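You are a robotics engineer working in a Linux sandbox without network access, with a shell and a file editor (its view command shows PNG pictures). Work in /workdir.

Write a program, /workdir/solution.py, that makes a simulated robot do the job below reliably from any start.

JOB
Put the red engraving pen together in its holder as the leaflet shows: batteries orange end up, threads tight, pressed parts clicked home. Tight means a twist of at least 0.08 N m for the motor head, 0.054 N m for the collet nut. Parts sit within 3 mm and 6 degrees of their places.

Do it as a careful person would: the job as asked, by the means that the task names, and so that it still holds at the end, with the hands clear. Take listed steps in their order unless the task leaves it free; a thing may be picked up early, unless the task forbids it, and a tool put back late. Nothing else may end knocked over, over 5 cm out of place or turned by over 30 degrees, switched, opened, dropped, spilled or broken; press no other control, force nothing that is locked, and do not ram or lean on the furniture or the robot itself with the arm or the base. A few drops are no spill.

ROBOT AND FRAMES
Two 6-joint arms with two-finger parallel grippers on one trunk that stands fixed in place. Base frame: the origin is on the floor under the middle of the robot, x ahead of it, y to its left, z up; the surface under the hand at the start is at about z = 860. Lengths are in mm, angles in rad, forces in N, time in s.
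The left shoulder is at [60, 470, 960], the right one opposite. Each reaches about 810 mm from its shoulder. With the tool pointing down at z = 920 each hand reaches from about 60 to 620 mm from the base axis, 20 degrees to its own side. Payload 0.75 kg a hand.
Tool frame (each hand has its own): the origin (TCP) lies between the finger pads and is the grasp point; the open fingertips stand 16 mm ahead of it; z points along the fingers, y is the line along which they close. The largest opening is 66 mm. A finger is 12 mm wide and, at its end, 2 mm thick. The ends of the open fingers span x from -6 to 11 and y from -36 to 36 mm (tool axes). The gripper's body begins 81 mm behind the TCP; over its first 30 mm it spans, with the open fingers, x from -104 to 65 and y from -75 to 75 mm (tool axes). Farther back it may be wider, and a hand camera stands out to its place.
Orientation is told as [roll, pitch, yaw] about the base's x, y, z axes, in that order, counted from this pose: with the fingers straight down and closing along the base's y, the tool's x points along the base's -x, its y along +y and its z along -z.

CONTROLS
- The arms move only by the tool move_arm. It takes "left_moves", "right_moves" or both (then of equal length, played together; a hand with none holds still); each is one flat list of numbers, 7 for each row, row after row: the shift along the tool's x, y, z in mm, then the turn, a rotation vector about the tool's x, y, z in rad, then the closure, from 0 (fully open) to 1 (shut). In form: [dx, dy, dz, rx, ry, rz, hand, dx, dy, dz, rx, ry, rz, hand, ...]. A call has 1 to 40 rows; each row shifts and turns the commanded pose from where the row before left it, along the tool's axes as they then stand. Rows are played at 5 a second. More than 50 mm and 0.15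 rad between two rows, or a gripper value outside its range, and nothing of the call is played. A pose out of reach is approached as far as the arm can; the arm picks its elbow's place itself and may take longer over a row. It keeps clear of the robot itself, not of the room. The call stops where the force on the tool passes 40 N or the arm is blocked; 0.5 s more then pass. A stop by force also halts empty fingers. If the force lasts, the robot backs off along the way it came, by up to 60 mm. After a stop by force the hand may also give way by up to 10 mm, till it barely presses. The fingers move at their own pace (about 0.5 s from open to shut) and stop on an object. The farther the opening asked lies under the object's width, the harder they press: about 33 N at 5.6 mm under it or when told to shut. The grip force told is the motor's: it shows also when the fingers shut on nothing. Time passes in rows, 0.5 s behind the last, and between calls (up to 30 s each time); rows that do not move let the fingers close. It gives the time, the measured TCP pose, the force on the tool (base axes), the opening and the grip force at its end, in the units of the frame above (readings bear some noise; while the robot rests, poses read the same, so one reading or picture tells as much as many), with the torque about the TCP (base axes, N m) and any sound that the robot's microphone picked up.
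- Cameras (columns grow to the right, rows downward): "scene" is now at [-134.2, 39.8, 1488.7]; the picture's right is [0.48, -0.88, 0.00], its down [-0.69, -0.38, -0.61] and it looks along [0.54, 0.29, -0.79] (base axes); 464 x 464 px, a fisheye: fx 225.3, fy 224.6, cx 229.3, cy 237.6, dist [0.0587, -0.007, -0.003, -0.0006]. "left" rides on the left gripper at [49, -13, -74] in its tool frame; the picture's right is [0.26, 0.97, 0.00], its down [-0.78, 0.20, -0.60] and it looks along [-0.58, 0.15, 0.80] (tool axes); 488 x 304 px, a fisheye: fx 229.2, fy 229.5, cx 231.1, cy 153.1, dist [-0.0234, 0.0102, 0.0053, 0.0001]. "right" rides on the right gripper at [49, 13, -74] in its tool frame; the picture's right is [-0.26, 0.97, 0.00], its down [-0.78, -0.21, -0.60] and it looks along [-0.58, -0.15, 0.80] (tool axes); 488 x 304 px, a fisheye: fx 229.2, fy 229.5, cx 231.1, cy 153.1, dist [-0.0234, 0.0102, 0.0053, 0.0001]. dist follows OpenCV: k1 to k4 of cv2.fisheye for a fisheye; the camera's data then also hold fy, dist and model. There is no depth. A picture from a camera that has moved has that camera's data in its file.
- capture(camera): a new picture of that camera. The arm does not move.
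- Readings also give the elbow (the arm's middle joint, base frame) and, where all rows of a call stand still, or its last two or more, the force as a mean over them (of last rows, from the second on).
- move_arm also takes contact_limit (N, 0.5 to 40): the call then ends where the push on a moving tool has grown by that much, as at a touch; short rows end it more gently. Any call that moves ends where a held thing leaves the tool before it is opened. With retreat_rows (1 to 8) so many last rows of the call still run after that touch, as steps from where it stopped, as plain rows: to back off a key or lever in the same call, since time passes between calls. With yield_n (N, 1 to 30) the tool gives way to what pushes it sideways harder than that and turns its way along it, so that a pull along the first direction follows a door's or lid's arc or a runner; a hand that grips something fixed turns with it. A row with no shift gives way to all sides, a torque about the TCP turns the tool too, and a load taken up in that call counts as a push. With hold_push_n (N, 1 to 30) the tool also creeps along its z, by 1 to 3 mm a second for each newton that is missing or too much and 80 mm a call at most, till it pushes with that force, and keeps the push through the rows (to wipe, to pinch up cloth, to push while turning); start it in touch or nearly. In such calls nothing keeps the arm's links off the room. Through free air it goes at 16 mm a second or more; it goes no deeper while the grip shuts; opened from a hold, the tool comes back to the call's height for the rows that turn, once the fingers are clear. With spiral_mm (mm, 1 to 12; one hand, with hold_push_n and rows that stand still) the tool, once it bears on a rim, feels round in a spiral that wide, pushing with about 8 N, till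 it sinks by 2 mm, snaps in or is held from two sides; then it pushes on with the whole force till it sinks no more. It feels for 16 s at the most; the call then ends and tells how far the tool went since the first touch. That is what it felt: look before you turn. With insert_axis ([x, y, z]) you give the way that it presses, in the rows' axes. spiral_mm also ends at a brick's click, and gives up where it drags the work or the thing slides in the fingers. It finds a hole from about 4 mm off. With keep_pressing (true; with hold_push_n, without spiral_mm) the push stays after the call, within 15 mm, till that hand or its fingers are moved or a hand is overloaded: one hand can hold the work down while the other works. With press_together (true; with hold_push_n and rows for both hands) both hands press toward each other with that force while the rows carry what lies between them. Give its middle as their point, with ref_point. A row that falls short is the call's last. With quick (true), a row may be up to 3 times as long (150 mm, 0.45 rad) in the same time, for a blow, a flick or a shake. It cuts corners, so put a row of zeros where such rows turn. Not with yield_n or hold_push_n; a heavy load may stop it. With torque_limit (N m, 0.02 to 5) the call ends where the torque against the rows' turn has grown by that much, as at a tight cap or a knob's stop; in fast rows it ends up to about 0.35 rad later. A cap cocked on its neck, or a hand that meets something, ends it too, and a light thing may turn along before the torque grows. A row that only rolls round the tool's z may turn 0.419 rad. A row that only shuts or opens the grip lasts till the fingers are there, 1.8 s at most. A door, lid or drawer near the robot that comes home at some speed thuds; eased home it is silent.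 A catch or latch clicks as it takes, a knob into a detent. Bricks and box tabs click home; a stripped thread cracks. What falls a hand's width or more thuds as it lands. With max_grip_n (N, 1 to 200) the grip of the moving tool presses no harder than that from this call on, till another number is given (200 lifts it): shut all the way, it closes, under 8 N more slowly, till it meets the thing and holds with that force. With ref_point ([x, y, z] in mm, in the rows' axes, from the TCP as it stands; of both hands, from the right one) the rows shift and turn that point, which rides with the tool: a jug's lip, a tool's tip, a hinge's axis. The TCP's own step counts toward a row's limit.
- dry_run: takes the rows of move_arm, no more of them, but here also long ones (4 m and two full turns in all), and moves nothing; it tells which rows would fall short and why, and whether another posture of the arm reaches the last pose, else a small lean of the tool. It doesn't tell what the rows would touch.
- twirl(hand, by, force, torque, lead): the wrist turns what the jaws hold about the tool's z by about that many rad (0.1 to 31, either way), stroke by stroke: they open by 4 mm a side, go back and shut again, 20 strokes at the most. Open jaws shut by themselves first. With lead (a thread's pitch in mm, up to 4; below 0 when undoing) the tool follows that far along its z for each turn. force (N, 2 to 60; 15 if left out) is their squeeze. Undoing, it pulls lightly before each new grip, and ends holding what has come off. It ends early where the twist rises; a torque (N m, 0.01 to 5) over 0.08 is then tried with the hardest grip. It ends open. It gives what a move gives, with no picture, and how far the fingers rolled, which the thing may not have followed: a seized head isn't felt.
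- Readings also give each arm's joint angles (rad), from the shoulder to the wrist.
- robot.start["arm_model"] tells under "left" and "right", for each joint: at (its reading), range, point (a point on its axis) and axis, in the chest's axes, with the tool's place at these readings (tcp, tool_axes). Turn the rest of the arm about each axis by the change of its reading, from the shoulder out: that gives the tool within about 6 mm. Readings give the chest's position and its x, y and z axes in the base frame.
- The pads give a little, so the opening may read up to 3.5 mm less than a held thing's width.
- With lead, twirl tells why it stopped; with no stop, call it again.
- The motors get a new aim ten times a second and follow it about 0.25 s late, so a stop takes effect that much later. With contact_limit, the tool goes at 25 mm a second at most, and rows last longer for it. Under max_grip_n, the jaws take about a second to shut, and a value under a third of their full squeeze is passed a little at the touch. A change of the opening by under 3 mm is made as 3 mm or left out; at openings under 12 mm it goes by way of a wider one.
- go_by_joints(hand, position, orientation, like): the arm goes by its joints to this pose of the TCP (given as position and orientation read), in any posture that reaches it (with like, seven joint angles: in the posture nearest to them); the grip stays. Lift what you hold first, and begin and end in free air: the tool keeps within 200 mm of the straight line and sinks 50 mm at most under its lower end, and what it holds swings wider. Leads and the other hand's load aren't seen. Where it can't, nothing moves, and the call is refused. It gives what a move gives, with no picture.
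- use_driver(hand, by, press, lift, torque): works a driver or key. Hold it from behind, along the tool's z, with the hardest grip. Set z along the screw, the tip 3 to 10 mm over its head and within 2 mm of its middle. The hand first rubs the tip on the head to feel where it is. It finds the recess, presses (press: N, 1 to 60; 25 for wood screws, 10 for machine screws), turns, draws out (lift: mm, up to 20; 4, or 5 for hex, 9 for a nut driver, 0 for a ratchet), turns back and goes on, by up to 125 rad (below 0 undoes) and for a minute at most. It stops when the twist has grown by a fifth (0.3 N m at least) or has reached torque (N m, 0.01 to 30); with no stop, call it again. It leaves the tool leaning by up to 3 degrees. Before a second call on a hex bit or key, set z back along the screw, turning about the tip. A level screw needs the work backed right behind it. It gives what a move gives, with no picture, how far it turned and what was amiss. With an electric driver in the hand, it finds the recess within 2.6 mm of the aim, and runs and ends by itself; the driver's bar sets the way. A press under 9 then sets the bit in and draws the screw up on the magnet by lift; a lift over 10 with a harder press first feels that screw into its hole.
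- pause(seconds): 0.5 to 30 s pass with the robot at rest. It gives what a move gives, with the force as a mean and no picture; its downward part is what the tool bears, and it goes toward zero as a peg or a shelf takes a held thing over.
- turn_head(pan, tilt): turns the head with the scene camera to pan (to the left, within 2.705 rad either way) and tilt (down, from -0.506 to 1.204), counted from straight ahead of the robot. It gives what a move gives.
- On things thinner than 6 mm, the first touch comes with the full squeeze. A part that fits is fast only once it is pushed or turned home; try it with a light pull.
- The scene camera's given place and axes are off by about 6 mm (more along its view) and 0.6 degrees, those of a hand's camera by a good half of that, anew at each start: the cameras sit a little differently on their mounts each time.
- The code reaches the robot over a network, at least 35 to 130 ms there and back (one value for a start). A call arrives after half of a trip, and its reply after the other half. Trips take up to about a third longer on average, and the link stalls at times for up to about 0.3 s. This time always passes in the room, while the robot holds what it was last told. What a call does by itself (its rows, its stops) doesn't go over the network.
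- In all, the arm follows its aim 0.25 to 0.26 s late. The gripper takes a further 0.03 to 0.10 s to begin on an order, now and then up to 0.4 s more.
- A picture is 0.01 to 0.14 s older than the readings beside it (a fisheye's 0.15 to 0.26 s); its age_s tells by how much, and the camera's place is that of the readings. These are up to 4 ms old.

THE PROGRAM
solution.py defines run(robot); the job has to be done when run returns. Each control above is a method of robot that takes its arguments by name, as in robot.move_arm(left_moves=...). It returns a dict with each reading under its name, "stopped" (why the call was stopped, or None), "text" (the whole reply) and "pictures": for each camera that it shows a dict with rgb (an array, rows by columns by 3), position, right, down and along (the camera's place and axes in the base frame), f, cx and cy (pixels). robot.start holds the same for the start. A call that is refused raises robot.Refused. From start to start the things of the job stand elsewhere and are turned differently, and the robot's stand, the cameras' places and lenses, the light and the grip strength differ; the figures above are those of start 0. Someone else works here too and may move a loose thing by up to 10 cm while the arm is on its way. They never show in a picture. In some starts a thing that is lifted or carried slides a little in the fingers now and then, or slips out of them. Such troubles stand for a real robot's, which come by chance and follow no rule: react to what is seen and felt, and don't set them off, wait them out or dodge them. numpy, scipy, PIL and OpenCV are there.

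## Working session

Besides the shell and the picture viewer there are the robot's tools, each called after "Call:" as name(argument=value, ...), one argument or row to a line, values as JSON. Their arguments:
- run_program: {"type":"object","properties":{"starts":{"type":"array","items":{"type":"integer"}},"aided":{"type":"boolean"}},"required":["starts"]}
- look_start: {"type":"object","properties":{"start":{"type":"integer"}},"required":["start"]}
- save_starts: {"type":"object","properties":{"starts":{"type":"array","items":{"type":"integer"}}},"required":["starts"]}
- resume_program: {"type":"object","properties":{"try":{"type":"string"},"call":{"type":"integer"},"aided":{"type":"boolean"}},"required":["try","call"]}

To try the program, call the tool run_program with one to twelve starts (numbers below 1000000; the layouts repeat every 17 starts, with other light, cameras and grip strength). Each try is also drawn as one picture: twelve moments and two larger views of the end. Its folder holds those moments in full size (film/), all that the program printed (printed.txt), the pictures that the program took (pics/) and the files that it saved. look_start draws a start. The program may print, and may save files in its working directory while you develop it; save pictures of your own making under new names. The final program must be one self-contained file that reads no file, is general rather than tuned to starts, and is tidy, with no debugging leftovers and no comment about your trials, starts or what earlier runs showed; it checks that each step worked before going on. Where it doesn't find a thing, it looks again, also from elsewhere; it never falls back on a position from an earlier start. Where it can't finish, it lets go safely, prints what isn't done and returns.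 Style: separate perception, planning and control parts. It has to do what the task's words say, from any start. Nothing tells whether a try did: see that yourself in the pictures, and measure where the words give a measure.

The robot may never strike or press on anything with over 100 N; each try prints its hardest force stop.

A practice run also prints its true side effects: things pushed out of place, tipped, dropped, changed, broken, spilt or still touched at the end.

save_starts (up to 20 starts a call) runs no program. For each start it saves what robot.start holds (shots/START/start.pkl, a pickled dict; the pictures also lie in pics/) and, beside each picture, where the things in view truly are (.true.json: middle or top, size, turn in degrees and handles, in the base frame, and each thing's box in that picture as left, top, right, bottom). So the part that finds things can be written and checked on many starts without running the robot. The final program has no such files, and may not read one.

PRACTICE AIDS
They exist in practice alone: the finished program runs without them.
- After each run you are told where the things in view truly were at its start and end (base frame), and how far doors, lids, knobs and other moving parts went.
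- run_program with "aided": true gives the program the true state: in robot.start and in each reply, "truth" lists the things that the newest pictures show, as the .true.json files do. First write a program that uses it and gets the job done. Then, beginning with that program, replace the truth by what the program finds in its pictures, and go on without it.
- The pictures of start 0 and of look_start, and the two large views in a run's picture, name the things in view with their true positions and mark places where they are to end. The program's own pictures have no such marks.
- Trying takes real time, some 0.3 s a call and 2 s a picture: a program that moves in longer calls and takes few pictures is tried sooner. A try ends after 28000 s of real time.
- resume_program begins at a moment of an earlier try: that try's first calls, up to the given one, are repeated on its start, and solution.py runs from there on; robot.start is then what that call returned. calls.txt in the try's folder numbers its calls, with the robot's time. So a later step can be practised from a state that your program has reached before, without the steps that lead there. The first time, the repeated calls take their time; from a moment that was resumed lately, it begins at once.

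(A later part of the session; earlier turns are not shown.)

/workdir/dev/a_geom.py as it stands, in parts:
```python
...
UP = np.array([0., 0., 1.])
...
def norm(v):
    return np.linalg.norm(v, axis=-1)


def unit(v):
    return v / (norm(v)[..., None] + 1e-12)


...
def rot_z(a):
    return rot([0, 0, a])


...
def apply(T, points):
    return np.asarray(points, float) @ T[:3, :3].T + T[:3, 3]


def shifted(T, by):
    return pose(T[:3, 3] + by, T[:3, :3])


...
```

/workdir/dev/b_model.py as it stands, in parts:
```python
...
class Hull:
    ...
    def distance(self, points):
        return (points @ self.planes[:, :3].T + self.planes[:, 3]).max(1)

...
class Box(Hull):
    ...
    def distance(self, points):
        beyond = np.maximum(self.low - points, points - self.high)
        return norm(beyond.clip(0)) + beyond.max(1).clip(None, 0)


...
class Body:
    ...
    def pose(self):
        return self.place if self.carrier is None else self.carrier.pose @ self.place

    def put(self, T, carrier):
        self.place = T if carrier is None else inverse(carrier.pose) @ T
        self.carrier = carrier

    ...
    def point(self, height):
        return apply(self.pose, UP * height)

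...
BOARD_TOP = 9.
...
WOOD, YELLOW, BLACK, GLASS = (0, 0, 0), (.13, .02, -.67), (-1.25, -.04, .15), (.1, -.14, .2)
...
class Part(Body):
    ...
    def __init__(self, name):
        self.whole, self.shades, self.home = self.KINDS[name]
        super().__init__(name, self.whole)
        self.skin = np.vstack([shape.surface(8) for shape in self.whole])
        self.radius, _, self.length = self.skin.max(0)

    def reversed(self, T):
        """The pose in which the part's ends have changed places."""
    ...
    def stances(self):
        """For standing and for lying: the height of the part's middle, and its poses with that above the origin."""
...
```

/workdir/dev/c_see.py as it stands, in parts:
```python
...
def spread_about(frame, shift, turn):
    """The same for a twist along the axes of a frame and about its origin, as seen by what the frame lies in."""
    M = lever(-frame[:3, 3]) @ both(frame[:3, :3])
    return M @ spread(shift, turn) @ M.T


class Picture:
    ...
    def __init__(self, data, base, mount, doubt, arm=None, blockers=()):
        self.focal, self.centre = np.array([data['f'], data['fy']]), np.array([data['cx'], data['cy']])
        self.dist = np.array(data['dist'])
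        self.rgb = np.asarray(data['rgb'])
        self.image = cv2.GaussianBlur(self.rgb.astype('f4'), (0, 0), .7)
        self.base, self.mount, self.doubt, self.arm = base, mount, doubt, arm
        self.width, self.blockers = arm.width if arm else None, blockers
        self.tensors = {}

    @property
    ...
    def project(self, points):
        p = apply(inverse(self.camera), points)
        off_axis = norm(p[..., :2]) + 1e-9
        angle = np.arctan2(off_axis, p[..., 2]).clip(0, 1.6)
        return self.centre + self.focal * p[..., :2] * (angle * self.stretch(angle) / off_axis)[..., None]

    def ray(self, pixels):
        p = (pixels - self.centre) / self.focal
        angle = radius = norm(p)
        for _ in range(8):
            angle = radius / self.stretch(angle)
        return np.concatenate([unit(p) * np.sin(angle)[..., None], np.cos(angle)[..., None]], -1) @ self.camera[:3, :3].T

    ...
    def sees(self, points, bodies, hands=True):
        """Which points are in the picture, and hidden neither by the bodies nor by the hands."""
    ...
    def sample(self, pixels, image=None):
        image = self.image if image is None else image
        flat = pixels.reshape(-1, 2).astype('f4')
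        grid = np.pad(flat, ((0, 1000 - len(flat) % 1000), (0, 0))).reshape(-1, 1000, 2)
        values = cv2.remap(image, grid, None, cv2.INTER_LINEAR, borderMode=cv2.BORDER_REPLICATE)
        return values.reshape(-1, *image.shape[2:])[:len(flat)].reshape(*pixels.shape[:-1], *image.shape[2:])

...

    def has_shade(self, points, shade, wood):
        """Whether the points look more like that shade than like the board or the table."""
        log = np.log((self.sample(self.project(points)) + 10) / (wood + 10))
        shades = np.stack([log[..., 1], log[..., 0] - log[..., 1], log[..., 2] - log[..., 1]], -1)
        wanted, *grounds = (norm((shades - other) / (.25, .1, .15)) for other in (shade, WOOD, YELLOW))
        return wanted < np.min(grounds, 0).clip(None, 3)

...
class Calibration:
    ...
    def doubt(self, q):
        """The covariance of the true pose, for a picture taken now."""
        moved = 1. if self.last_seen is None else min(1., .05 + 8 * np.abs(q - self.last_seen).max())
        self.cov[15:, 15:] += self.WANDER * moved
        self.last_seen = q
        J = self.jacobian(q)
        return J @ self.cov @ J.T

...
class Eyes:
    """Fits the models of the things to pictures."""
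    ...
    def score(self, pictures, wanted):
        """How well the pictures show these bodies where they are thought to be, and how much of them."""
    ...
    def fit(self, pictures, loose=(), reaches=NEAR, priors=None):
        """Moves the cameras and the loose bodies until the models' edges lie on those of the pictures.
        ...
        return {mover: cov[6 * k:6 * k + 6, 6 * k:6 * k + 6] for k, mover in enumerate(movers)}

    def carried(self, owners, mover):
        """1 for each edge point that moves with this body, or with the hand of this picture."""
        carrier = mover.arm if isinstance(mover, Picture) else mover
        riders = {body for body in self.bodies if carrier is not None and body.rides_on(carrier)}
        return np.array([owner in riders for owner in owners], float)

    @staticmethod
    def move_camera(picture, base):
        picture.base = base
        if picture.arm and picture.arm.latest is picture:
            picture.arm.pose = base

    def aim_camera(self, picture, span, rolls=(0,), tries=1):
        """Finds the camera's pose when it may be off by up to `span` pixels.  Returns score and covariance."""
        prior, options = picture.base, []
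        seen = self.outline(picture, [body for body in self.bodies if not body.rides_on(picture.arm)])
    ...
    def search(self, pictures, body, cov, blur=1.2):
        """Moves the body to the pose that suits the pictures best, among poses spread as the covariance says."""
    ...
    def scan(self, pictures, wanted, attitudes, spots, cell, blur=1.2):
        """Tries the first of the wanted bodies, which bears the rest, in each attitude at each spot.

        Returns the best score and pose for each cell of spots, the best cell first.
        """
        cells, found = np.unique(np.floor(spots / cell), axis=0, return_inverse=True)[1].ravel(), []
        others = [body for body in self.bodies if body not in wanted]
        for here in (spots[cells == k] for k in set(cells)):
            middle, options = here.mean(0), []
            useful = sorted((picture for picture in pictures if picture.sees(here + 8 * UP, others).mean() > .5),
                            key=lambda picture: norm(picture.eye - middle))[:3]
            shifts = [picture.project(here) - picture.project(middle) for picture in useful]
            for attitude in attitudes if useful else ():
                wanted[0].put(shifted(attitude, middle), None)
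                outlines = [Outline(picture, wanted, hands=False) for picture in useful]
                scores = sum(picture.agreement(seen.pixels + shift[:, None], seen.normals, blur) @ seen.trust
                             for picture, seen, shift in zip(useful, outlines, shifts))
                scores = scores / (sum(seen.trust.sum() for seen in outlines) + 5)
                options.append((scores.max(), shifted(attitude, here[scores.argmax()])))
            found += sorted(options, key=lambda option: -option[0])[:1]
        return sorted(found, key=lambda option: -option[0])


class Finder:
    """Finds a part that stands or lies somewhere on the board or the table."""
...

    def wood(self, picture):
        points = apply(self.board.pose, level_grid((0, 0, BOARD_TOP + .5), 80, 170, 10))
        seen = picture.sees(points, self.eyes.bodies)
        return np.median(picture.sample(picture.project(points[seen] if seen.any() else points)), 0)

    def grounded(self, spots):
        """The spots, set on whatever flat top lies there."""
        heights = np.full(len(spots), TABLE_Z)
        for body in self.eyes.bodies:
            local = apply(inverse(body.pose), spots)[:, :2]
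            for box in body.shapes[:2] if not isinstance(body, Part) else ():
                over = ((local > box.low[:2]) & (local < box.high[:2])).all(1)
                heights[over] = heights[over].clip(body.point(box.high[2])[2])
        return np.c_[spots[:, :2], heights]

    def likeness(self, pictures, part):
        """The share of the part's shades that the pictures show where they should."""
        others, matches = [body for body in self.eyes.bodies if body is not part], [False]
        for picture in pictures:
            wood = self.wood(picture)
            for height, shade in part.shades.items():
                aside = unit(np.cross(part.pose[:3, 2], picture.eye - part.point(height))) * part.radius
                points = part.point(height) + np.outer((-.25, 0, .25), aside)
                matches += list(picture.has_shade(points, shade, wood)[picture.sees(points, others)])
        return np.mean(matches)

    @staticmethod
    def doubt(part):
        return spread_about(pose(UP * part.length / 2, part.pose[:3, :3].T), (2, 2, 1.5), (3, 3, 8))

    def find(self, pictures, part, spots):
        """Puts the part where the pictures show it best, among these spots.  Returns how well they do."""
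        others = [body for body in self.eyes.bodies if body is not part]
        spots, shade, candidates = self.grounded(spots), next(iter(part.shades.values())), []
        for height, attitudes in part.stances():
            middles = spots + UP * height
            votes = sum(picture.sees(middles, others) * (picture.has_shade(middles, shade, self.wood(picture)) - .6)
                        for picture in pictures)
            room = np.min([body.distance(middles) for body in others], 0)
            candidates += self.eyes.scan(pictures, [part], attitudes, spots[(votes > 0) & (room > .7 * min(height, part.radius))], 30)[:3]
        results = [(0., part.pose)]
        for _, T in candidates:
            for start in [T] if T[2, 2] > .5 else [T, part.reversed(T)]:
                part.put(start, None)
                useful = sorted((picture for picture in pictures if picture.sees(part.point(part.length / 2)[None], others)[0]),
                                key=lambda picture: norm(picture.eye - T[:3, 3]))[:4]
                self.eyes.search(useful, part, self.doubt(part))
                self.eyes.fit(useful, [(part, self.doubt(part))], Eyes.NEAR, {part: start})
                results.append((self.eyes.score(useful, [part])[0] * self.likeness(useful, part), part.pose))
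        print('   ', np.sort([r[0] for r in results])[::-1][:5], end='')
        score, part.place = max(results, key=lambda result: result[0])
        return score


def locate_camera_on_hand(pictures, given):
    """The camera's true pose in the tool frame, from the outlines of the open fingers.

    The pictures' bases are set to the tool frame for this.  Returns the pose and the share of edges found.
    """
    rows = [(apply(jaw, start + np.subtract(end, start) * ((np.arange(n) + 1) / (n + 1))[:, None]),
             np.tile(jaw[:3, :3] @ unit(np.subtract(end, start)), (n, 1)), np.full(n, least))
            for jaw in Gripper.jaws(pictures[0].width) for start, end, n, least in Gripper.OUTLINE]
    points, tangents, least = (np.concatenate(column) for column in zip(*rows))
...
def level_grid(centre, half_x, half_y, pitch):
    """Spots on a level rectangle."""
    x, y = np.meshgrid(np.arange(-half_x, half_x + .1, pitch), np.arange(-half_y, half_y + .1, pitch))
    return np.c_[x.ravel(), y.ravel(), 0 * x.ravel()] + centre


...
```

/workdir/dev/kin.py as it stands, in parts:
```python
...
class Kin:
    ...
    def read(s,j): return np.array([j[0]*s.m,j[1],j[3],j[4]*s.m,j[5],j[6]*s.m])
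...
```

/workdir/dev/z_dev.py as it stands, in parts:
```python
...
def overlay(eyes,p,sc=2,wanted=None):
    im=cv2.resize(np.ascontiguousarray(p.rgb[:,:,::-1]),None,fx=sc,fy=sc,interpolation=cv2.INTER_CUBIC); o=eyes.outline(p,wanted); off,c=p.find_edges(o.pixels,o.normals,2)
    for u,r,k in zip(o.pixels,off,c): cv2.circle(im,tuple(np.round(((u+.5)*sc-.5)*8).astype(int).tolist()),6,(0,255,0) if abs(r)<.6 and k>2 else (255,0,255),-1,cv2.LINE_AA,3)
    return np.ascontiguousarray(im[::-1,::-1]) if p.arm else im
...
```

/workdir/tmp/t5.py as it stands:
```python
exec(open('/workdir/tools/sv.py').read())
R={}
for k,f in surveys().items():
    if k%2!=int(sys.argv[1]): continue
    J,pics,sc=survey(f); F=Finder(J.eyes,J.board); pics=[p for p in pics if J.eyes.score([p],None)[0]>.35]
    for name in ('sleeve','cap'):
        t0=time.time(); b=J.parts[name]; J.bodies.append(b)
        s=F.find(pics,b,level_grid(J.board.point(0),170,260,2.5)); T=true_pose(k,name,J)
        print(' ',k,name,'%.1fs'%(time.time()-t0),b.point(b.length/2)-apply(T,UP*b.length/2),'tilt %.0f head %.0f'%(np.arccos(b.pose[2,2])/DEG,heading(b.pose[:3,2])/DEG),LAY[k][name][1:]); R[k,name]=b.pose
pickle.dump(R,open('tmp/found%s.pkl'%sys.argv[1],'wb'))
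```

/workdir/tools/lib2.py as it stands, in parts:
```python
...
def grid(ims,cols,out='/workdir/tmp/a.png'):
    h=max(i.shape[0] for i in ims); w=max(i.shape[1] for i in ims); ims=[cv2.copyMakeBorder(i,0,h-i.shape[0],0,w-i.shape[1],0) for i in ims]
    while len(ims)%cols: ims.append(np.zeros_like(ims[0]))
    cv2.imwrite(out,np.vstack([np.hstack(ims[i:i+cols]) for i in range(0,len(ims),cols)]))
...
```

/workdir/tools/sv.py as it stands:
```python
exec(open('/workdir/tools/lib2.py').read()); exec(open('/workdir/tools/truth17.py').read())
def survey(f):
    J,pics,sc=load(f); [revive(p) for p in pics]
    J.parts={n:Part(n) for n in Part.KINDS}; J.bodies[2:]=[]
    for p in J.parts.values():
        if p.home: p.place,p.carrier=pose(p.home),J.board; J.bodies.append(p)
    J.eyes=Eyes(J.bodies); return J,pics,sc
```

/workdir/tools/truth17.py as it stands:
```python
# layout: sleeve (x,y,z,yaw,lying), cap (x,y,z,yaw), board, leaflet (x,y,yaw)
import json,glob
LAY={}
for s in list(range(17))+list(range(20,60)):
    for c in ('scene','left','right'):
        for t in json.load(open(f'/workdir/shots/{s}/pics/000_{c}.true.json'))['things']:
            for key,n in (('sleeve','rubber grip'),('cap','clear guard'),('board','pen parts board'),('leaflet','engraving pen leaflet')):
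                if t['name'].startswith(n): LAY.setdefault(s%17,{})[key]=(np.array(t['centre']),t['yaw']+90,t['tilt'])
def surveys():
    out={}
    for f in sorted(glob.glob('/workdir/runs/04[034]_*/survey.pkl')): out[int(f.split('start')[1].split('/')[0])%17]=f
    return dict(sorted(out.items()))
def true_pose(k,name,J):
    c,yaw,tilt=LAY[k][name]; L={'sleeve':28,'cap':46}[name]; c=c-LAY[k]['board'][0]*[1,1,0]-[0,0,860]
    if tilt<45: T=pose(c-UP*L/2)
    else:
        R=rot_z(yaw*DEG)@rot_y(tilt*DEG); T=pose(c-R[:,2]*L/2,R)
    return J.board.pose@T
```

```bash
cd /workdir && python - <<'E'
p='dev/c_see.py'; s=open(p).read()
old=s[s.index('    def likeness(self'):s.index('    @staticmethod\n    def doubt(part)')]
new='''    def likeness(self, pictures, part):
        """How much more the pictures show the part's shades on it than around it."""
        others, on, around = [body for body in self.eyes.bodies if body is not part], [False], [True]
        for picture in pictures:
            wood = self.wood(picture)
            for height, shade in part.shades.items():
                aside = unit(np.cross(part.pose[:3, 2], picture.eye - part.point(height)))
                for matches, offsets in (on, np.array([-.4, 0, .4]) * part.radius), (around, np.array([-1, 1]) * (part.radius + 5)):
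                    points = part.point(height) + np.outer(offsets, aside)
                    matches += list(picture.has_shade(points, shade, wood)[picture.sees(points, others)])
        return np.mean(on) * (1 - np.mean(around)) ** 2

    def likely_spots(self, pictures, part, spots, height):
        """Those spots over which most pictures show the part's shade, but not all around."""
        others, shade = [body for body in self.eyes.bodies if body is not part], next(iter(part.shades.values()))
        middles, woods = spots + UP * height, [self.wood(picture) for picture in pictures]
        ring = np.array([rot_z(a)[:, 0] for a in np.arange(8) * np.pi / 4]) * (part.length / 2 + 10)
        votes = np.zeros(len(spots))
        for picture, wood in zip(pictures, woods):
            seen = picture.sees(middles, others)
            match = seen & picture.has_shade(middles, shade, wood)
            match[match] = picture.has_shade(middles[match, None] + ring, shade, wood).mean(1) < .55
            votes += match - .6 * seen
        room = np.min([body.distance(middles) for body in others], 0)
        return spots[(votes > 0) & (room > .4 * min(height, part.radius))]

'''
s=s.replace(old,new)
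old=s[s.index('        spots, shade, candidates = self.grounded'):s.index('        results = [(0., part.pose)]')]
new='''        spots, candidates = self.grounded(spots), []
        for height, attitudes in part.stances():
            candidates += self.eyes.scan(pictures, [part], attitudes, self.likely_spots(pictures, part, spots, height), 30)[:3]
'''
s=s.replace(old,new)
s=s.replace("        flat = pixels.reshape(-1, 2).astype('f4')","        flat = pixels.reshape(-1, 2).astype('f4')")
open(p,'w').write(s)
E
export OMP_NUM_THREADS=1; (python tmp/t5.py 0 > tmp/o0 2>&1 &  python tmp/t5.py 1 > tmp/o1 2>&1; wait); cat tmp/o0 tmp/o1 | tr -s ' '
```

```text
 [0.45 0.45 0.23 0.23 0.18] 0 sleeve 7.4s [-0.04 -0.23 -0.24] tilt 0 head 79 (268.0, 0)
 [0.25 0.24 0.15 0.15 0.1 ] 0 cap 10.5s [-0.21 0.1 -0.35] tilt 88 head -173 (-82.0, 90)
 [0.44 0.12 0.12 0.03 0.01] 2 sleeve 6.1s [-0.02 -0.06 0.41] tilt 0 head 79 (258.0, 0)
 [0.24 0.24 0.14 0.14 0.12] 2 cap 9.0s [-0.29 1.27 -0.15] tilt 89 head 107 (-73.0, 90)
 [0.41 0.41 0.26 0.26 0.25] 4 sleeve 7.0s [ 1.1 -0.22 -1.08] tilt 1 head 169 (251.0, 0)
 [0.13 0.13 0.09 0.07 0.07] 4 cap 8.8s [286.57 106.27 0.27] tilt 92 head -85 (148.0, 89)
 [0.42 0.41 0.4 0.16 0.12] 6 sleeve 6.7s [0.04 0.02 0.3 ] tilt 1 head 129 (235.0, 0)
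 [0.23 0.22 0.15 0.15 0.14] 6 cap 7.4s [-0.21 1.03 0.12] tilt 92 head -86 (182.0, 90)
 [0.46 0.46 0.46 0.45 0.45] 8 sleeve 5.9s [-0.08 0.03 -0.23] tilt 90 head 89 (268.0, 90)
 [0.18 0.11 0.04 0.04 0. ] 8 cap 6.3s [-31.24 244.95 -3.01] tilt 91 head 91 (-50.0, 77)
 [0.31 0.31 0.31 0.31 0.18] 10 sleeve 6.6s [ 0.41 0.33 -0.57] tilt 91 head 178 (178.0, 90)
 [0.11 0.11 0.06 0.06 0.04] 10 cap 7.6s [144.73 144.48 -9.84] tilt 90 head 91 (56.0, 90)
 [0.44 0.43 0.22 0.21 0.05] 12 sleeve 5.6s [ 0.05 -0.26 -0.36] tilt 1 head -15 (238.0, 0)
 [0.18 0.17 0.11 0.11 0.06] 12 cap 8.6s [ 1.28 -1.36 0.15] tilt 91 head -45 (135.0, 90)
 [0.49 0.48 0.06 0.05 0.04] 14 sleeve 6.4s [-0.16 0.56 0. ] tilt 0 head 146 (180.0, 0)
 [0.3 0.29 0.28 0.27 0.16] 14 cap 9.0s [-0.72 0.59 -1.04] tilt 88 head -93 (-7.0, 90)
 [0.33 0.33 0.32 0.32 0.32] 16 sleeve 7.3s [0.11 0.55 0.81] tilt 91 head 15 (196.0, 90)
 [0.32 0.29 0.13 0.13 0.09] 16 cap 9.9s [-1.35 0.39 -1.48] tilt 91 head 90 (1.0, 90)
 [0.48 0.47 0.18 0.17 0.15] 1 sleeve 5.9s [-0.27 0.09 -0.11] tilt 0 head 124 (120.0, 0)
 [0.26 0.25 0.1 0.1 0.1 ] 1 cap 8.5s [-0.36 0.48 0.14] tilt 89 head -103 (168.0, 90)
 [0.43 0.43 0.43 0.05 0.04] 3 sleeve 6.2s [-0.34 0.81 0.43] tilt 1 head 97 (211.0, 0)
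 [0.23 0.22 0.11 0.1 0.08] 3 cap 7.7s [-164.33 -121.11 -9.47] tilt 90 head -90 (189.0, 90)
 [0.4 0.39 0.12 0.12 0.08] 5 sleeve 6.7s [ 0.41 -0.16 -0.03] tilt 2 head -22 (186.0, 0)
 [0.16 0.14 0.09 0.08 0.07] 5 cap 8.3s [219.45 66.76 -9.02] tilt 91 head 90 (268.0, 90)
 [0.41 0.31 0.08 0.07 0.03] 7 sleeve 5.7s [-0.3 -0.18 0.17] tilt 1 head 152 (0.0, 0)
 [0.28 0.27 0.25 0.23 0.15] 7 cap 9.2s [-0.12 0.54 -0.02] tilt 91 head -100 (169.0, 90)
 [0.33 0.33 0.33 0.33 0.11] 9 sleeve 5.2s [-0.42 -0.1 0.51] tilt 90 head 92 (92.0, 90)
 [0.21 0.2 0.12 0.12 0.09] 9 cap 8.1s [-0.94 0.47 0.24] tilt 89 head 178 (-4.0, 89)
 [0.5 0.5 0.5 0.12 0.08] 11 sleeve 6.2s [-0.29 0.08 -0.03] tilt 0 head 102 (47.0, 0)
 [0.26 0.25 0.16 0.15 0.07] 11 cap 8.4s [ 2.53 0.16 -0.98] tilt 86 head 153 (-30.0, 90)
 [0.27 0.27 0.27 0.27 0.15] 13 sleeve 7.4s [ 0.16 0.29 -0.05] tilt 90 head -174 (187.0, 90)
 [0.2 0.18 0.14 0.14 0.14] 13 cap 8.7s [-2.12 1.49 0.25] tilt 89 head -138 (37.0, 89)
 [0.47 0.46 0.1 0.07 0.04] 15 sleeve 6.7s [-0.19 0.68 -0.08] tilt 0 head 108 (-2.0, 0)
 [0.3 0.26 0.22 0.18 0.08] 15 cap 8.1s [-0.18 0.84 -0.46] tilt 91 head 62 (-27.0, 90)
```

```bash
cd /workdir && python - <<'E'
p='dev/c_see.py'; s=open(p).read()
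old=s[s.index('    def likeness(self'):s.index('def locate_camera_on_hand')]
new='''    def likeness(self, views, part, middles, axis):
        """How much more the views show the part's shades on it than around it, were its middle at these points."""
        total = count = 0
        for picture, wood, seen in views:
            aside, on, around = unit(np.cross(axis, picture.eye - middles))[:, None], [], []
            for height, shade in part.shades.items():
                centres = (middles + axis * (height - part.length / 2))[:, None]
                on.append(picture.has_shade(centres + aside * part.radius * [[-.4], [0], [.4]], shade, wood))
                around.append(picture.has_shade(centres + aside * (part.radius + 5) * [[-1], [1]], shade, wood))
            ends = middles[:, None] + np.outer((-1, 1), axis) * (part.length / 2 + part.radius + 4)
            around.append(picture.has_shade(ends, part.shade, wood))
            total = total + seen * (np.hstack(on).mean(1) - 1.5 * np.hstack(around).mean(1))
            count = count + seen
        return total / (count + .7)

    def views(self, pictures, part, middles):
        others = [body for body in self.eyes.bodies if body is not part]
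        return [(picture, self.wood(picture), picture.sees(middles, others)) for picture in pictures]

    def candidates(self, pictures, part, spots):
        """The few poses at these spots that suit the part's shades best."""
        others, found = [body for body in self.eyes.bodies if body is not part], []
        for height, attitudes in part.stances():
            middles = spots + UP * height
            views = self.views(pictures, part, middles)
            votes = sum(seen * (picture.has_shade(middles, part.shade, wood) - .5) for picture, wood, seen in views)
            keep = (votes > 0) & (np.min([body.distance(middles) for body in others], 0) > .4 * min(height, part.radius))
            views = [(picture, wood, seen[keep]) for picture, wood, seen in views]
            scores = np.array([self.likeness(views, part, middles[keep], T[:3, 2]) for T in attitudes])
            for _ in range(3 * keep.any()):
                i, j = np.unravel_index(scores.argmax(), scores.shape)
                found.append((scores[i, j], shifted(attitudes[i], spots[keep][j])))
                scores[:, norm(spots[keep] - spots[keep][j]) < 20] = -1
        return [T for score, T in sorted(found, key=lambda option: -option[0])[:4] if score > .1]

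    @staticmethod
    def doubt(part):
        return spread_about(pose(UP * part.length / 2, part.pose[:3, :3].T), (2, 2, 1.5), (3, 3, 8))

    def find(self, pictures, part, spots):
        """Puts the part where the pictures show it best, among these spots.  Returns how well they do."""
        results = [(0., part.pose)]
        for start in self.candidates(pictures, part, self.grounded(spots)):
            part.put(start, None)
            views = self.views(pictures, part, part.point(part.length / 2)[None])
            useful = sorted((picture for picture, _, seen in views if seen[0]), key=lambda picture: norm(picture.eye - start[:3, 3]))[:4]
            self.eyes.search(useful, part, self.doubt(part))
            self.eyes.fit(useful, [(part, self.doubt(part))], Eyes.NEAR, {part: start})
            likeness = self.likeness(views, part, part.point(part.length / 2)[None], part.pose[:3, 2])[0]
            results.append((self.eyes.score(useful, [part])[0] * likeness, part.pose))
            print('(%.2f %.2f)' % (self.eyes.score(useful, [part])[0], likeness), end='')
        score, part.place = max(results, key=lambda result: result[0])
        return score


'''
s=s.replace(old,new)
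open(p,'w').write(s)
p='dev/b_model.py'; s=open(p).read()
s=s.replace("        self.radius, _, self.length = self.skin.max(0)\n","        self.radius, _, self.length = self.skin.max(0)\n        self.shade = next(iter(self.shades.values()))\n")
open(p,'w').write(s)
E
export OMP_NUM_THREADS=1; (python tmp/t5.py 0 > tmp/o0 2>&1 &  python tmp/t5.py 1 > tmp/o1 2>&1; wait); cat tmp/o0 tmp/o1 | tr -s ' ' | cut -c1-150
```

```text
(0.62 0.69)(0.16 0.48)(0.08 0.20)(0.06 -0.05) 0 sleeve 4.0s [-0.18 -0.22 -0.12] tilt 0 head 65 (268.0, 0)
(0.28 0.83)(0.24 0.28)(0.12 0.35)(0.37 0.28) 0 cap 8.4s [0.54 0.72 0.02] tilt 89 head 9 (-82.0, 90)
(0.62 0.84)(0.11 0.45)(0.31 0.66)(0.16 0.37) 2 sleeve 3.9s [-0.01 -0.11 0.2 ] tilt 1 head 165 (258.0, 0)
(0.26 0.70)(0.24 0.44)(0.28 0.47)(0.14 0.31) 2 cap 8.7s [ 0.1 1.48 -1.21] tilt 85 head 104 (-73.0, 90)
(0.56 0.81)(0.36 0.81)(0.22 0.15)(0.16 0.42) 4 sleeve 4.0s [ 0.83 -0.22 -0.81] tilt 1 head 167 (251.0, 0)
(0.26 0.40)(0.12 0.28)(0.17 0.38)(0.34 0.49) 4 cap 9.4s [-1.08 1.66 0.13] tilt 90 head 150 (148.0, 89)
(0.60 0.78)(0.18 0.39)(0.04 0.35)(0.25 -0.14) 6 sleeve 3.5s [-0.08 -0.02 0.41] tilt 0 head 104 (235.0, 0)
(0.13 0.54)(0.30 0.48)(0.35 0.54)(0.09 0.31) 6 cap 6.6s [-0.76 0.21 1.18] tilt 93 head 91 (182.0, 90)
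(0.62 0.60)(0.08 0.46)(0.19 0.41)(0.15 0.62) 8 sleeve 4.2s [ 0.15 -0.07 -0.41] tilt 90 head 88 (268.0, 90)
(0.26 0.67)(0.23 0.48)(0.29 0.30)(0.11 0.37) 8 cap 7.1s [-0.98 -0.48 -2.08] tilt 96 head 159 (-50.0, 77)
(0.24 0.57)(0.34 0.69)(0.11 0.28)(0.06 0.32) 10 sleeve 4.6s [ 1.09 0.49 -1.18] tilt 5 head -83 (178.0, 90)
(0.24 0.61)(0.22 0.28)(0.32 0.37)(0.17 0.35) 10 cap 8.2s [-0.87 0.23 -0.39] tilt 89 head 148 (56.0, 90)
(0.27 0.57)(0.61 0.84)(0.03 -0.03)(0.45 0.17) 12 sleeve 4.2s [-0.09 -0.23 -0.39] tilt 1 head -9 (238.0, 0)
(0.26 0.57)(0.28 0.46)(0.23 0.41)(0.08 0.43) 12 cap 8.7s [ 0.16 -0.45 0.37] tilt 89 head 136 (135.0, 90)
(0.18 0.75)(0.18 0.33)(0.69 0.73)(0.07 0.20) 14 sleeve 4.4s [-0.21 0.57 -0.08] tilt 0 head 113 (180.0, 0)
(0.28 0.80)(0.30 0.49)(0.29 0.41)(0.15 0.46) 14 cap 7.6s [-1.47 0.59 -0.95] tilt 95 head 86 (-7.0, 90)
(0.10 0.53)(0.20 0.53)(0.05 0.30)(0.14 0.37) 16 sleeve 4.9s [-3.23 3.52 1.44] tilt 91 head 175 (196.0, 90)
(0.34 0.75)(0.36 0.36)(0.21 0.39)(0.10 0.37) 16 cap 9.3s [ 0.15 0.1 -3.06] tilt 89 head 93 (1.0, 90)
(0.12 0.54)(0.64 0.73)(0.20 0.26)(0.20 0.62) 1 sleeve 4.6s [-0.35 0.14 -0.34] tilt 0 head 17 (120.0, 0)
(0.23 0.76)(0.16 0.63)(0.26 0.42)(0.50 0.19) 1 cap 8.3s [-0.02 5.39 1.23] tilt 87 head 76 (168.0, 90)
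(0.15 0.55)(0.63 0.68)(0.17 0.48)(0.10 0.57) 3 sleeve 4.2s [-0.32 0.81 0.23] tilt 0 head 68 (211.0, 0)
(0.19 0.83)(0.30 0.54)(0.12 0.52)(0.15 0.48) 3 cap 8.1s [ 60.76 -110.99 -8.7 ] tilt 89 head 1 (189.0, 90)
(0.52 0.91)(0.14 0.62)(0.22 0.41)(0.07 0.52) 5 sleeve 4.2s [-0.03 0.01 -0.55] tilt 1 head -129 (186.0, 0)
(0.17 0.84)(0.11 0.59)(0.28 0.48)(0.01 0.26) 5 cap 8.1s [ 0.33 -1.54 -0.19] tilt 91 head -2 (268.0, 90)
(0.13 0.36)(0.16 0.57)(0.62 0.78)(0.08 -0.07) 7 sleeve 4.7s [-0.33 -0.17 0.05] tilt 0 head 120 (0.0, 0)
(0.32 0.85)(0.31 0.52)(0.19 0.65)(0.13 -0.07) 7 cap 8.9s [ 1.17 -0. -0.92] tilt 88 head 80 (169.0, 90)
(0.15 0.49)(0.10 0.55)(0.06 -0.05)(0.09 -0.05) 9 sleeve 4.4s [-5.34 1.08 3.02] tilt 102 head 39 (92.0, 90)
(0.22 0.84)(0.29 0.52)(0.07 0.35)(0.08 0.35) 9 cap 8.8s [-0.63 0.48 0.07] tilt 91 head -3 (-4.0, 89)
(0.27 0.67)(0.68 0.75)(0.15 0.41)(0.13 0.49) 11 sleeve 4.8s [-0.33 0.07 -0.02] tilt 0 head 100 (47.0, 0)
(0.32 0.58)(0.29 0.43)(0.27 0.42)(0.15 0.37) 11 cap 8.1s [ 4.17 0.54 -2.99] tilt 90 head 151 (-30.0, 90)
(0.17 0.64)(0.39 0.37)(0.34 0.52)(0.03 0.34) 13 sleeve 4.3s [-0.14 0.38 -0.11] tilt 4 head 124 (187.0, 90)
(0.28 0.82)(0.16 0.42)(0.18 0.41)(0.08 0.25) 13 cap 9.4s [-0.5 -0. -0.19] tilt 91 head 36 (37.0, 89)
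(0.15 0.52)(0.14 0.43)(0.29 0.67)(0.06 0.33) 15 sleeve 4.3s [-0.58 0.69 -7.79] tilt 6 head -5 (-2.0, 0)
(0.31 0.76)(0.21 0.44)(0.25 0.78)(0.09 0.38) 15 cap 8.3s [-0.46 0.34 0.56] tilt 88 head 65 (-27.0, 90)
```

```bash
cd /workdir && python - <<'E'
p='dev/c_see.py'; s=open(p).read()
old=s[s.index('            for _ in range(3 * keep.any()):'):s.index('    @staticmethod\n    def doubt(part)')]
new='''            for _ in range(3 * keep.any()):
                best, away = scores.max(), norm(spots[keep] - spots[keep][scores.max(0).argmax()])
                likely = [T for T, row in zip(attitudes, scores) if row[away < 7].max() > best - .25]
                found.append((best, likely, spots[keep][away < 7]))
                scores[:, away < 20] = -1
        found = sorted((option for option in found if option[0] > .2), key=lambda option: -option[0])[:4]
        return [T for _, likely, near in found for _, T in self.eyes.scan(pictures, [part], likely, near, 1e4)[:1]]

'''
s=s.replace(old,new)
s=s.replace("results.append((self.eyes.score(useful, [part])[0] * likeness, part.pose))","results.append(((self.eyes.score(useful, [part])[0] + .15) * max(likeness, 0) ** 1.5, part.pose))")
s=s.replace("cells, found = np.unique(np.floor(spots / cell), axis=0,","cells, found = np.unique((spots - spots.min(0, initial=1e4)) // cell, axis=0,")
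open(p,'w').write(s)
E
export OMP_NUM_THREADS=1; (python tmp/t5.py 0 > tmp/o0 2>&1 &  python tmp/t5.py 1 > tmp/o1 2>&1; wait); cat tmp/o0 tmp/o1 | tr -s ' ' | cut -c1-150
```

```text
(0.62 0.69)(0.27 0.22)(0.18 0.65)(0.18 0.05) 0 sleeve 4.6s [-0.04 -0.23 -0.24] tilt 0 head 79 (268.0, 0)
(0.28 0.85)(0.21 0.52)(0.14 0.35)(0.38 0.15) 0 cap 8.7s [ 0.11 0.32 -0.21] tilt 91 head 8 (-82.0, 90)
(0.62 0.84)(0.24 0.62)(0.22 0.54) 2 sleeve 4.2s [-0.02 -0.06 0.41] tilt 0 head 79 (258.0, 0)
(0.38 0.73)(0.29 0.41)(0.29 0.40)(0.12 0.37) 2 cap 8.8s [-0.15 1.1 -0.11] tilt 91 head -73 (-73.0, 90)
(0.56 0.81)(0.35 0.68)(0.18 0.32)(0.11 0.36) 4 sleeve 4.5s [ 1.1 -0.22 -1.08] tilt 1 head 169 (251.0, 0)
(0.30 0.35)(0.12 0.28)(0.23 0.33)(0.24 0.44) 4 cap 9.5s [-3.77 2.3 3.99] tilt 89 head -31 (148.0, 89)
(0.58 0.78)(0.23 0.62)(0.07 0.30)(0.07 -0.02) 6 sleeve 3.5s [ 0.24 0.07 -0.56] tilt 0 head 33 (235.0, 0)
(0.33 0.42)(0.31 0.45)(0.39 0.54)(0.09 0.34) 6 cap 6.4s [-0.22 0.78 0.05] tilt 91 head -87 (182.0, 90)
(0.62 0.60)(0.13 0.46)(0.20 0.41)(0.16 0.54) 8 sleeve 4.2s [-0.07 0.01 -0.23] tilt 90 head -92 (268.0, 90)
(0.20 0.67)(0.29 0.36)(0.31 0.32)(0.13 0.34) 8 cap 6.9s [ 0.31 -0.57 -1.49] tilt 92 head 162 (-50.0, 77)
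(0.25 0.52)(0.32 0.64)(0.25 0.49)(0.11 -0.06) 10 sleeve 4.7s [-0.21 0.37 -0.36] tilt 3 head -84 (178.0, 90)
(0.24 0.58)(0.22 0.48)(0.30 0.39)(0.12 0.35) 10 cap 8.3s [ 0.29 -0.21 -0.38] tilt 90 head -33 (56.0, 90)
(0.34 0.71)(0.62 0.76)(0.06 -0.06)(0.40 0.17) 12 sleeve 4.2s [ 0.08 -0.29 -0.3 ] tilt 1 head -9 (238.0, 0)
(0.29 0.56)(0.29 0.50)(0.28 0.42)(0.08 0.43) 12 cap 9.3s [ 1.3 -1.38 0.15] tilt 91 head -45 (135.0, 90)
(0.17 0.67)(0.14 0.52)(0.69 0.73)(0.04 -0.05) 14 sleeve 5.1s [-0.14 0.56 -0.02] tilt 0 head 148 (180.0, 0)
(0.33 0.83)(0.23 0.73)(0.29 0.49)(0.17 0.28) 14 cap 9.1s [-1.03 0.49 -0.6 ] tilt 88 head -94 (-7.0, 90)
(0.15 0.77)(0.59 0.61)(0.32 0.20)(0.15 0.37) 16 sleeve 5.2s [0.08 0.55 0.82] tilt 91 head 15 (196.0, 90)
(0.33 0.73)(0.36 0.40)(0.19 0.41)(0.06 0.12) 16 cap 8.7s [-1.78 0.26 -1.13] tilt 92 head 88 (1.0, 90)
(0.25 0.58)(0.65 0.73)(0.21 0.27)(0.24 0.35) 1 sleeve 5.0s [-0.27 0.09 -0.12] tilt 0 head 124 (120.0, 0)
(0.34 0.66)(0.28 0.36)(0.32 0.39)(0.46 0.26) 1 cap 9.6s [-0.06 0.46 0.06] tilt 89 head 78 (168.0, 90)
(0.13 0.49)(0.63 0.73)(0.16 0.57)(0.12 0.47) 3 sleeve 4.9s [-0.28 0.79 0.31] tilt 0 head 78 (211.0, 0)
(0.23 0.81)(0.31 0.53)(0.27 0.34)(0.17 0.41) 3 cap 8.8s [-0.54 0.36 -2.96] tilt 92 head -83 (189.0, 90)
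(0.55 0.91)(0.25 0.57)(0.23 0.67)(0.11 0.52) 5 sleeve 4.8s [ 0.41 -0.16 -0.03] tilt 2 head -22 (186.0, 0)
(0.22 0.80)(0.16 0.80)(0.34 0.46)(0.01 0.26) 5 cap 8.6s [-0.19 0.62 -0.6 ] tilt 91 head -3 (268.0, 90)
(0.18 0.46)(0.14 0.66)(0.63 0.78)(0.11 0.23) 7 sleeve 4.8s [-0.29 -0.18 0.15] tilt 1 head 151 (0.0, 0)
(0.31 0.85)(0.32 0.54)(0.29 0.76)(0.08 0.37) 7 cap 8.2s [-0.16 0.72 0.63] tilt 90 head 79 (169.0, 90)
(0.60 0.45)(0.17 0.50)(0.06 -0.05)(0.26 0.37) 9 sleeve 4.3s [-0.8 -0.05 0.83] tilt 89 head -89 (92.0, 90)
(0.24 0.84)(0.31 0.46)(0.12 0.39)(0.07 0.33) 9 cap 8.1s [-0.99 0.48 0.29] tilt 89 head 178 (-4.0, 89)
(0.13 0.49)(0.68 0.75)(0.17 0.42)(0.18 0.41) 11 sleeve 4.6s [-0.33 0.08 -0.03] tilt 0 head 99 (47.0, 0)
(0.31 0.61)(0.30 0.48)(0.31 0.46)(0.13 0.37) 11 cap 7.9s [ 2.72 -0.16 -0.91] tilt 93 head -27 (-30.0, 90)
(0.55 0.38)(0.27 0.69)(0.35 0.52)(0.05 0.15) 13 sleeve 4.8s [ 9.94 -0.04 -2.11] tilt 90 head 93 (187.0, 90)
(0.28 0.82)(0.30 0.41)(0.27 0.34)(0.09 0.30) 13 cap 9.9s [-2.14 1.47 0.26] tilt 89 head -138 (37.0, 89)
(0.16 0.52)(0.18 0.34)(0.32 0.57)(0.09 0.55) 15 sleeve 5.1s [-0.4 0.74 -8.19] tilt 2 head 127 (-2.0, 0)
(0.32 0.81)(0.23 0.53)(0.30 0.42)(0.12 0.19) 15 cap 9.1s [-0.38 0.48 0.25] tilt 92 head -116 (-27.0, 90)
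```

```bash
cd /workdir && python - <<'E'
p='dev/c_see.py'; s=open(p).read()
old=s[s.index('            scores = np.array([self.likeness(views'):s.index('def locate_camera_on_hand')]
new='''            scores = np.max([self.likeness(views, part, middles[keep], T[:3, 2]) for T in attitudes[::2]], 0)
            likely = spots[keep][scores > scores.max(initial=.6) - .4]
            found += [(self.merit(pictures, part, T, edges), T) for edges, T in self.eyes.scan(pictures, [part], attitudes, likely, 20)]
        return [T for _, T in sorted(found, key=lambda option: -option[0])[:5]]

    def merit(self, pictures, part, T, edges):
        middle = apply(T, [UP * part.length / 2])
        return (edges + .1) * self.likeness(self.views(pictures, part, middle), part, middle, T[:3, 2])[0]

    @staticmethod
    def doubt(part):
        return spread_about(pose(UP * part.length / 2, part.pose[:3, :3].T), (2, 2, 1.5), (3, 3, 8))

    def find(self, pictures, part, spots):
        """Puts the part where the pictures show it best, among these spots.  Returns how well they do."""
        results = [(0., part.pose)]
        for start in self.candidates(pictures, part, self.grounded(spots)):
            part.put(start, None)
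            views = self.views(pictures, part, part.point(part.length / 2)[None])
            useful = sorted((picture for picture, _, seen in views if seen[0]), key=lambda picture: norm(picture.eye - start[:3, 3]))[:4]
            self.eyes.search(useful, part, self.doubt(part))
            self.eyes.fit(useful, [(part, self.doubt(part))], Eyes.NEAR, {part: start})
            results.append((self.merit(pictures, part, part.pose, self.eyes.score(useful, [part])[0]), part.pose))
            print('(%.2f %.2f)' % (self.eyes.score(useful, [part])[0], results[-1][0]), end='')
        score, part.place = max(results, key=lambda result: result[0])
        return score


'''
s=s.replace(old,new)
old=s[s.index('    def wood(self, picture):'):s.index('    def grounded(')]
s=s.replace(old,'''    def balance(self, picture):
        """Takes the board's colour in the picture as the measure for shades."""
        points = apply(self.board.pose, level_grid((0, 0, BOARD_TOP + .5), 80, 170, 10))
        seen = picture.sees(points, self.eyes.bodies)
        picture.wood = np.median(picture.sample(picture.project(points[seen] if seen.any() else points)), 0)

''')
s=s.replace("def has_shade(self, points, shade, wood):","def has_shade(self, points, shade):").replace("(wood + 10)","(self.wood + 10)").replace(", shade, wood)",", shade)").replace("part.shade, wood)","part.shade)")
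s=s.replace("for picture, wood, seen in views","for picture, seen in views").replace("(picture, wood, seen[keep])","(picture, seen[keep])").replace("(picture, self.wood(picture), picture.sees","(picture, picture.sees").replace("for picture, _, seen in views","for picture, seen in views")
s=s.replace("        self.tensors = {}\n","        self.tensors, self.wood = {}, None\n")
s=s.replace("        results = [(0., part.pose)]\n","        for picture in pictures:\n            self.balance(picture)\n        results = [(0., part.pose)]\n")
open(p,'w').write(s)
E
export OMP_NUM_THREADS=1; (python tmp/t5.py 0 > tmp/o0 2>&1 &  python tmp/t5.py 1 > tmp/o1 2>&1; wait); cat tmp/o0 tmp/o1 | tr -s ' ' | cut -c1-150
```

```text
(0.62 0.50)(0.33 0.27)(0.62 0.49)(0.32 0.27)(0.23 0.21) 0 sleeve 8.4s [-0.04 -0.23 -0.24] tilt 0 head 79 (268.0, 0)
(0.28 0.32)(0.21 0.25)(0.25 0.28)(0.11 0.17)(0.21 0.18) 0 cap 8.8s [ 0.1 0.32 -0.22] tilt 91 head 8 (-82.0, 90)
(0.62 0.61)(0.25 0.22)(0.06 0.08)(0.18 0.15)(0.21 0.05) 2 sleeve 6.5s [-0.02 -0.06 0.41] tilt 0 head 79 (258.0, 0)
(0.36 0.29)(0.36 0.28)(0.27 0.22)(0.36 0.29)(0.28 0.18) 2 cap 8.5s [-0.39 1.24 -0.09] tilt 88 head 108 (-73.0, 90)
(0.56 0.54)(0.56 0.54)(0.35 0.33)(0.34 0.30)(0.34 0.30) 4 sleeve 5.6s [ 1.1 -0.2 -0.91] tilt 1 head 154 (251.0, 0)
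(0.29 0.15)(0.19 0.11)(0.28 0.16)(0.22 0.12)(0.30 0.13) 4 cap 11.9s [283.87 161.93 0.85] tilt 88 head -90 (148.0, 89)
(0.58 0.54)(0.23 0.21)(0.23 0.19)(0.23 0.17)(0.21 0.12) 6 sleeve 6.4s [ 0.24 0.07 -0.56] tilt 0 head 33 (235.0, 0)
(0.39 0.26)(0.39 0.27)(0.28 0.20)(0.39 0.26)(0.35 0.16) 6 cap 11.4s [-0.05 1.06 -0.04] tilt 92 head -86 (182.0, 90)
(0.62 0.43)(0.63 0.43)(0.15 0.14)(0.15 0.11)(0.15 0.11) 8 sleeve 7.7s [-0.03 -0.09 -0.26] tilt 90 head 89 (268.0, 90)
(0.20 0.16)(0.24 0.23)(0.26 0.17)(0.28 0.14)(0.27 0.14) 8 cap 11.6s [-1.22 1.32 -1.51] tilt 83 head -16 (-50.0, 77)
(0.56 0.35)(0.30 0.23)(0.56 0.35)(0.32 0.24)(0.33 0.27) 10 sleeve 6.5s [-0.08 0.27 -0.15] tilt 90 head -2 (178.0, 90)
(0.24 0.20)(0.26 0.22)(0.21 0.19)(0.25 0.22)(0.37 0.13) 10 cap 11.2s [-0.48 0.12 -0.86] tilt 91 head 148 (56.0, 90)
(0.62 0.55)(0.33 0.34)(0.32 0.30)(0.59 0.53)(0.40 0.00) 12 sleeve 4.6s [ 0.05 -0.26 -0.36] tilt 1 head -15 (238.0, 0)
(0.29 0.22)(0.31 0.14)(0.30 0.16)(0.23 0.14)(0.26 0.13) 12 cap 10.9s [ 1.31 -1.38 0.15] tilt 91 head -45 (135.0, 90)
(0.69 0.57)(0.22 0.18)(0.18 0.16)(0.15 0.15)(0.20 0.10) 14 sleeve 5.3s [-0.16 0.56 0. ] tilt 0 head 146 (180.0, 0)
(0.33 0.35)(0.31 0.34)(0.29 0.20)(0.29 0.16)(0.28 0.19) 14 cap 7.3s [-1.09 0.51 -0.51] tilt 88 head -94 (-7.0, 90)
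(0.59 0.42)(0.47 0.35)(0.57 0.36)(0.22 0.19)(0.15 0.09) 16 sleeve 6.9s [0.12 0.54 0.79] tilt 91 head 15 (196.0, 90)
(0.32 0.32)(0.26 0.25)(0.36 0.18)(0.19 0.12)(0.22 0.12) 16 cap 7.6s [-0.82 -1.31 -1.85] tilt 90 head -89 (1.0, 90)
(0.66 0.55)(0.66 0.56)(0.24 0.20)(0.23 0.17)(0.65 0.55) 1 sleeve 6.0s [-0.24 0.07 -0.11] tilt 0 head 121 (120.0, 0)
(0.34 0.29)(0.35 0.32)(0.31 0.15)(0.24 0.10)(0.28 0.13) 1 cap 11.2s [-0.22 0.27 -0.04] tilt 90 head -102 (168.0, 90)
(0.63 0.53)(0.17 0.13)(0.17 0.15)(0.10 0.11)(0.12 0.12) 3 sleeve 5.3s [-0.28 0.79 0.31] tilt 0 head 78 (211.0, 0)
(0.24 0.27)(0.20 0.24)(0.22 0.27)(0.31 0.24)(0.19 0.23) 3 cap 7.9s [-0.51 0.42 -3.09] tilt 92 head -83 (189.0, 90)
(0.55 0.59)(0.54 0.58)(0.23 0.22)(0.35 0.39)(0.24 0.21) 5 sleeve 5.3s [ 0.41 -0.16 -0.03] tilt 2 head -22 (186.0, 0)
(0.22 0.26)(0.13 0.17)(0.17 0.21)(0.27 0.17)(0.31 0.22) 5 cap 7.6s [-0.19 0.62 -0.57] tilt 91 head -3 (268.0, 90)
(0.63 0.57)(0.21 0.16)(0.28 0.22)(0.48 0.43)(0.62 0.56) 7 sleeve 5.1s [-0.3 -0.18 0.17] tilt 1 head 152 (0.0, 0)
(0.32 0.36)(0.27 0.28)(0.27 0.31)(0.32 0.18)(0.31 0.22) 7 cap 9.2s [-0.28 0.36 0.15] tilt 90 head -101 (169.0, 90)
(0.61 0.29)(0.57 0.27)(0.15 0.12)(0.14 0.11)(0.13 0.09) 9 sleeve 6.9s [-0.37 -0.19 0.42] tilt 90 head -88 (92.0, 90)
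(0.23 0.27)(0.18 0.22)(0.27 0.19)(0.27 0.16)(0.30 0.17) 9 cap 8.7s [-0.63 0.67 0.2 ] tilt 90 head -2 (-4.0, 89)
(0.68 0.58)(0.22 0.19)(0.16 0.15)(0.14 0.09)(0.10 0.00) 11 sleeve 5.8s [-0.32 0.07 -0.02] tilt 0 head 98 (47.0, 0)
(0.31 0.26)(0.30 0.19)(0.31 0.18)(0.28 0.21)(0.31 0.16) 11 cap 12.7s [ 2.64 -0.14 -0.84] tilt 93 head -27 (-30.0, 90)
(0.34 0.23)(0.55 0.25)(0.35 0.26)(0.55 0.25)(0.55 0.25) 13 sleeve 6.7s [ 0.2 0.28 -0.4 ] tilt 2 head 73 (187.0, 90)
(0.28 0.32)(0.21 0.22)(0.15 0.17)(0.34 0.18)(0.19 0.21) 13 cap 8.4s [-2.17 1.56 0.31] tilt 89 head -138 (37.0, 89)
(0.66 0.47)(0.17 0.18)(0.20 0.17)(0.21 0.16)(0.17 0.14) 15 sleeve 5.2s [-0.21 0.7 -0.06] tilt 0 head 112 (-2.0, 0)
(0.32 0.32)(0.23 0.25)(0.33 0.35)(0.24 0.20)(0.31 0.08) 15 cap 7.1s [ 0.2 0.84 -0.9 ] tilt 94 head -114 (-27.0, 90)
```

```bash
cd /workdir && cat > tmp/t6.py <<'E'
exec(open('/workdir/tools/sv.py').read())
k=int(sys.argv[1]); J,pics,sc=survey(surveys()[k]); F=Finder(J.eyes,J.board); ims=[]
c=J.parts['cap']; c.place=true_pose(k,'cap',J); J.bodies.append(c)
for p in [pics[i] for i in (2,6,7,8)]:
    F.balance(p); yy,xx=np.mgrid[:304,:488]; px=np.dstack([xx,yy]).astype(float); m=p.has_shade(p.eye+100*p.ray(px),GLASS)
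    ims+=[overlay(J.eyes,p,1.3,[c]),cv2.resize(np.dstack([m[::-1,::-1].astype('u1')*255]*3),None,fx=.6,fy=.6)]
grid([np.hstack([a,cv2.copyMakeBorder(b,0,a.shape[0]-b.shape[0],0,0,0)]) for a,b in zip(ims[::2],ims[1::2])],2)
E
python tmp/t6.py 4
```

```text
(no output)
```

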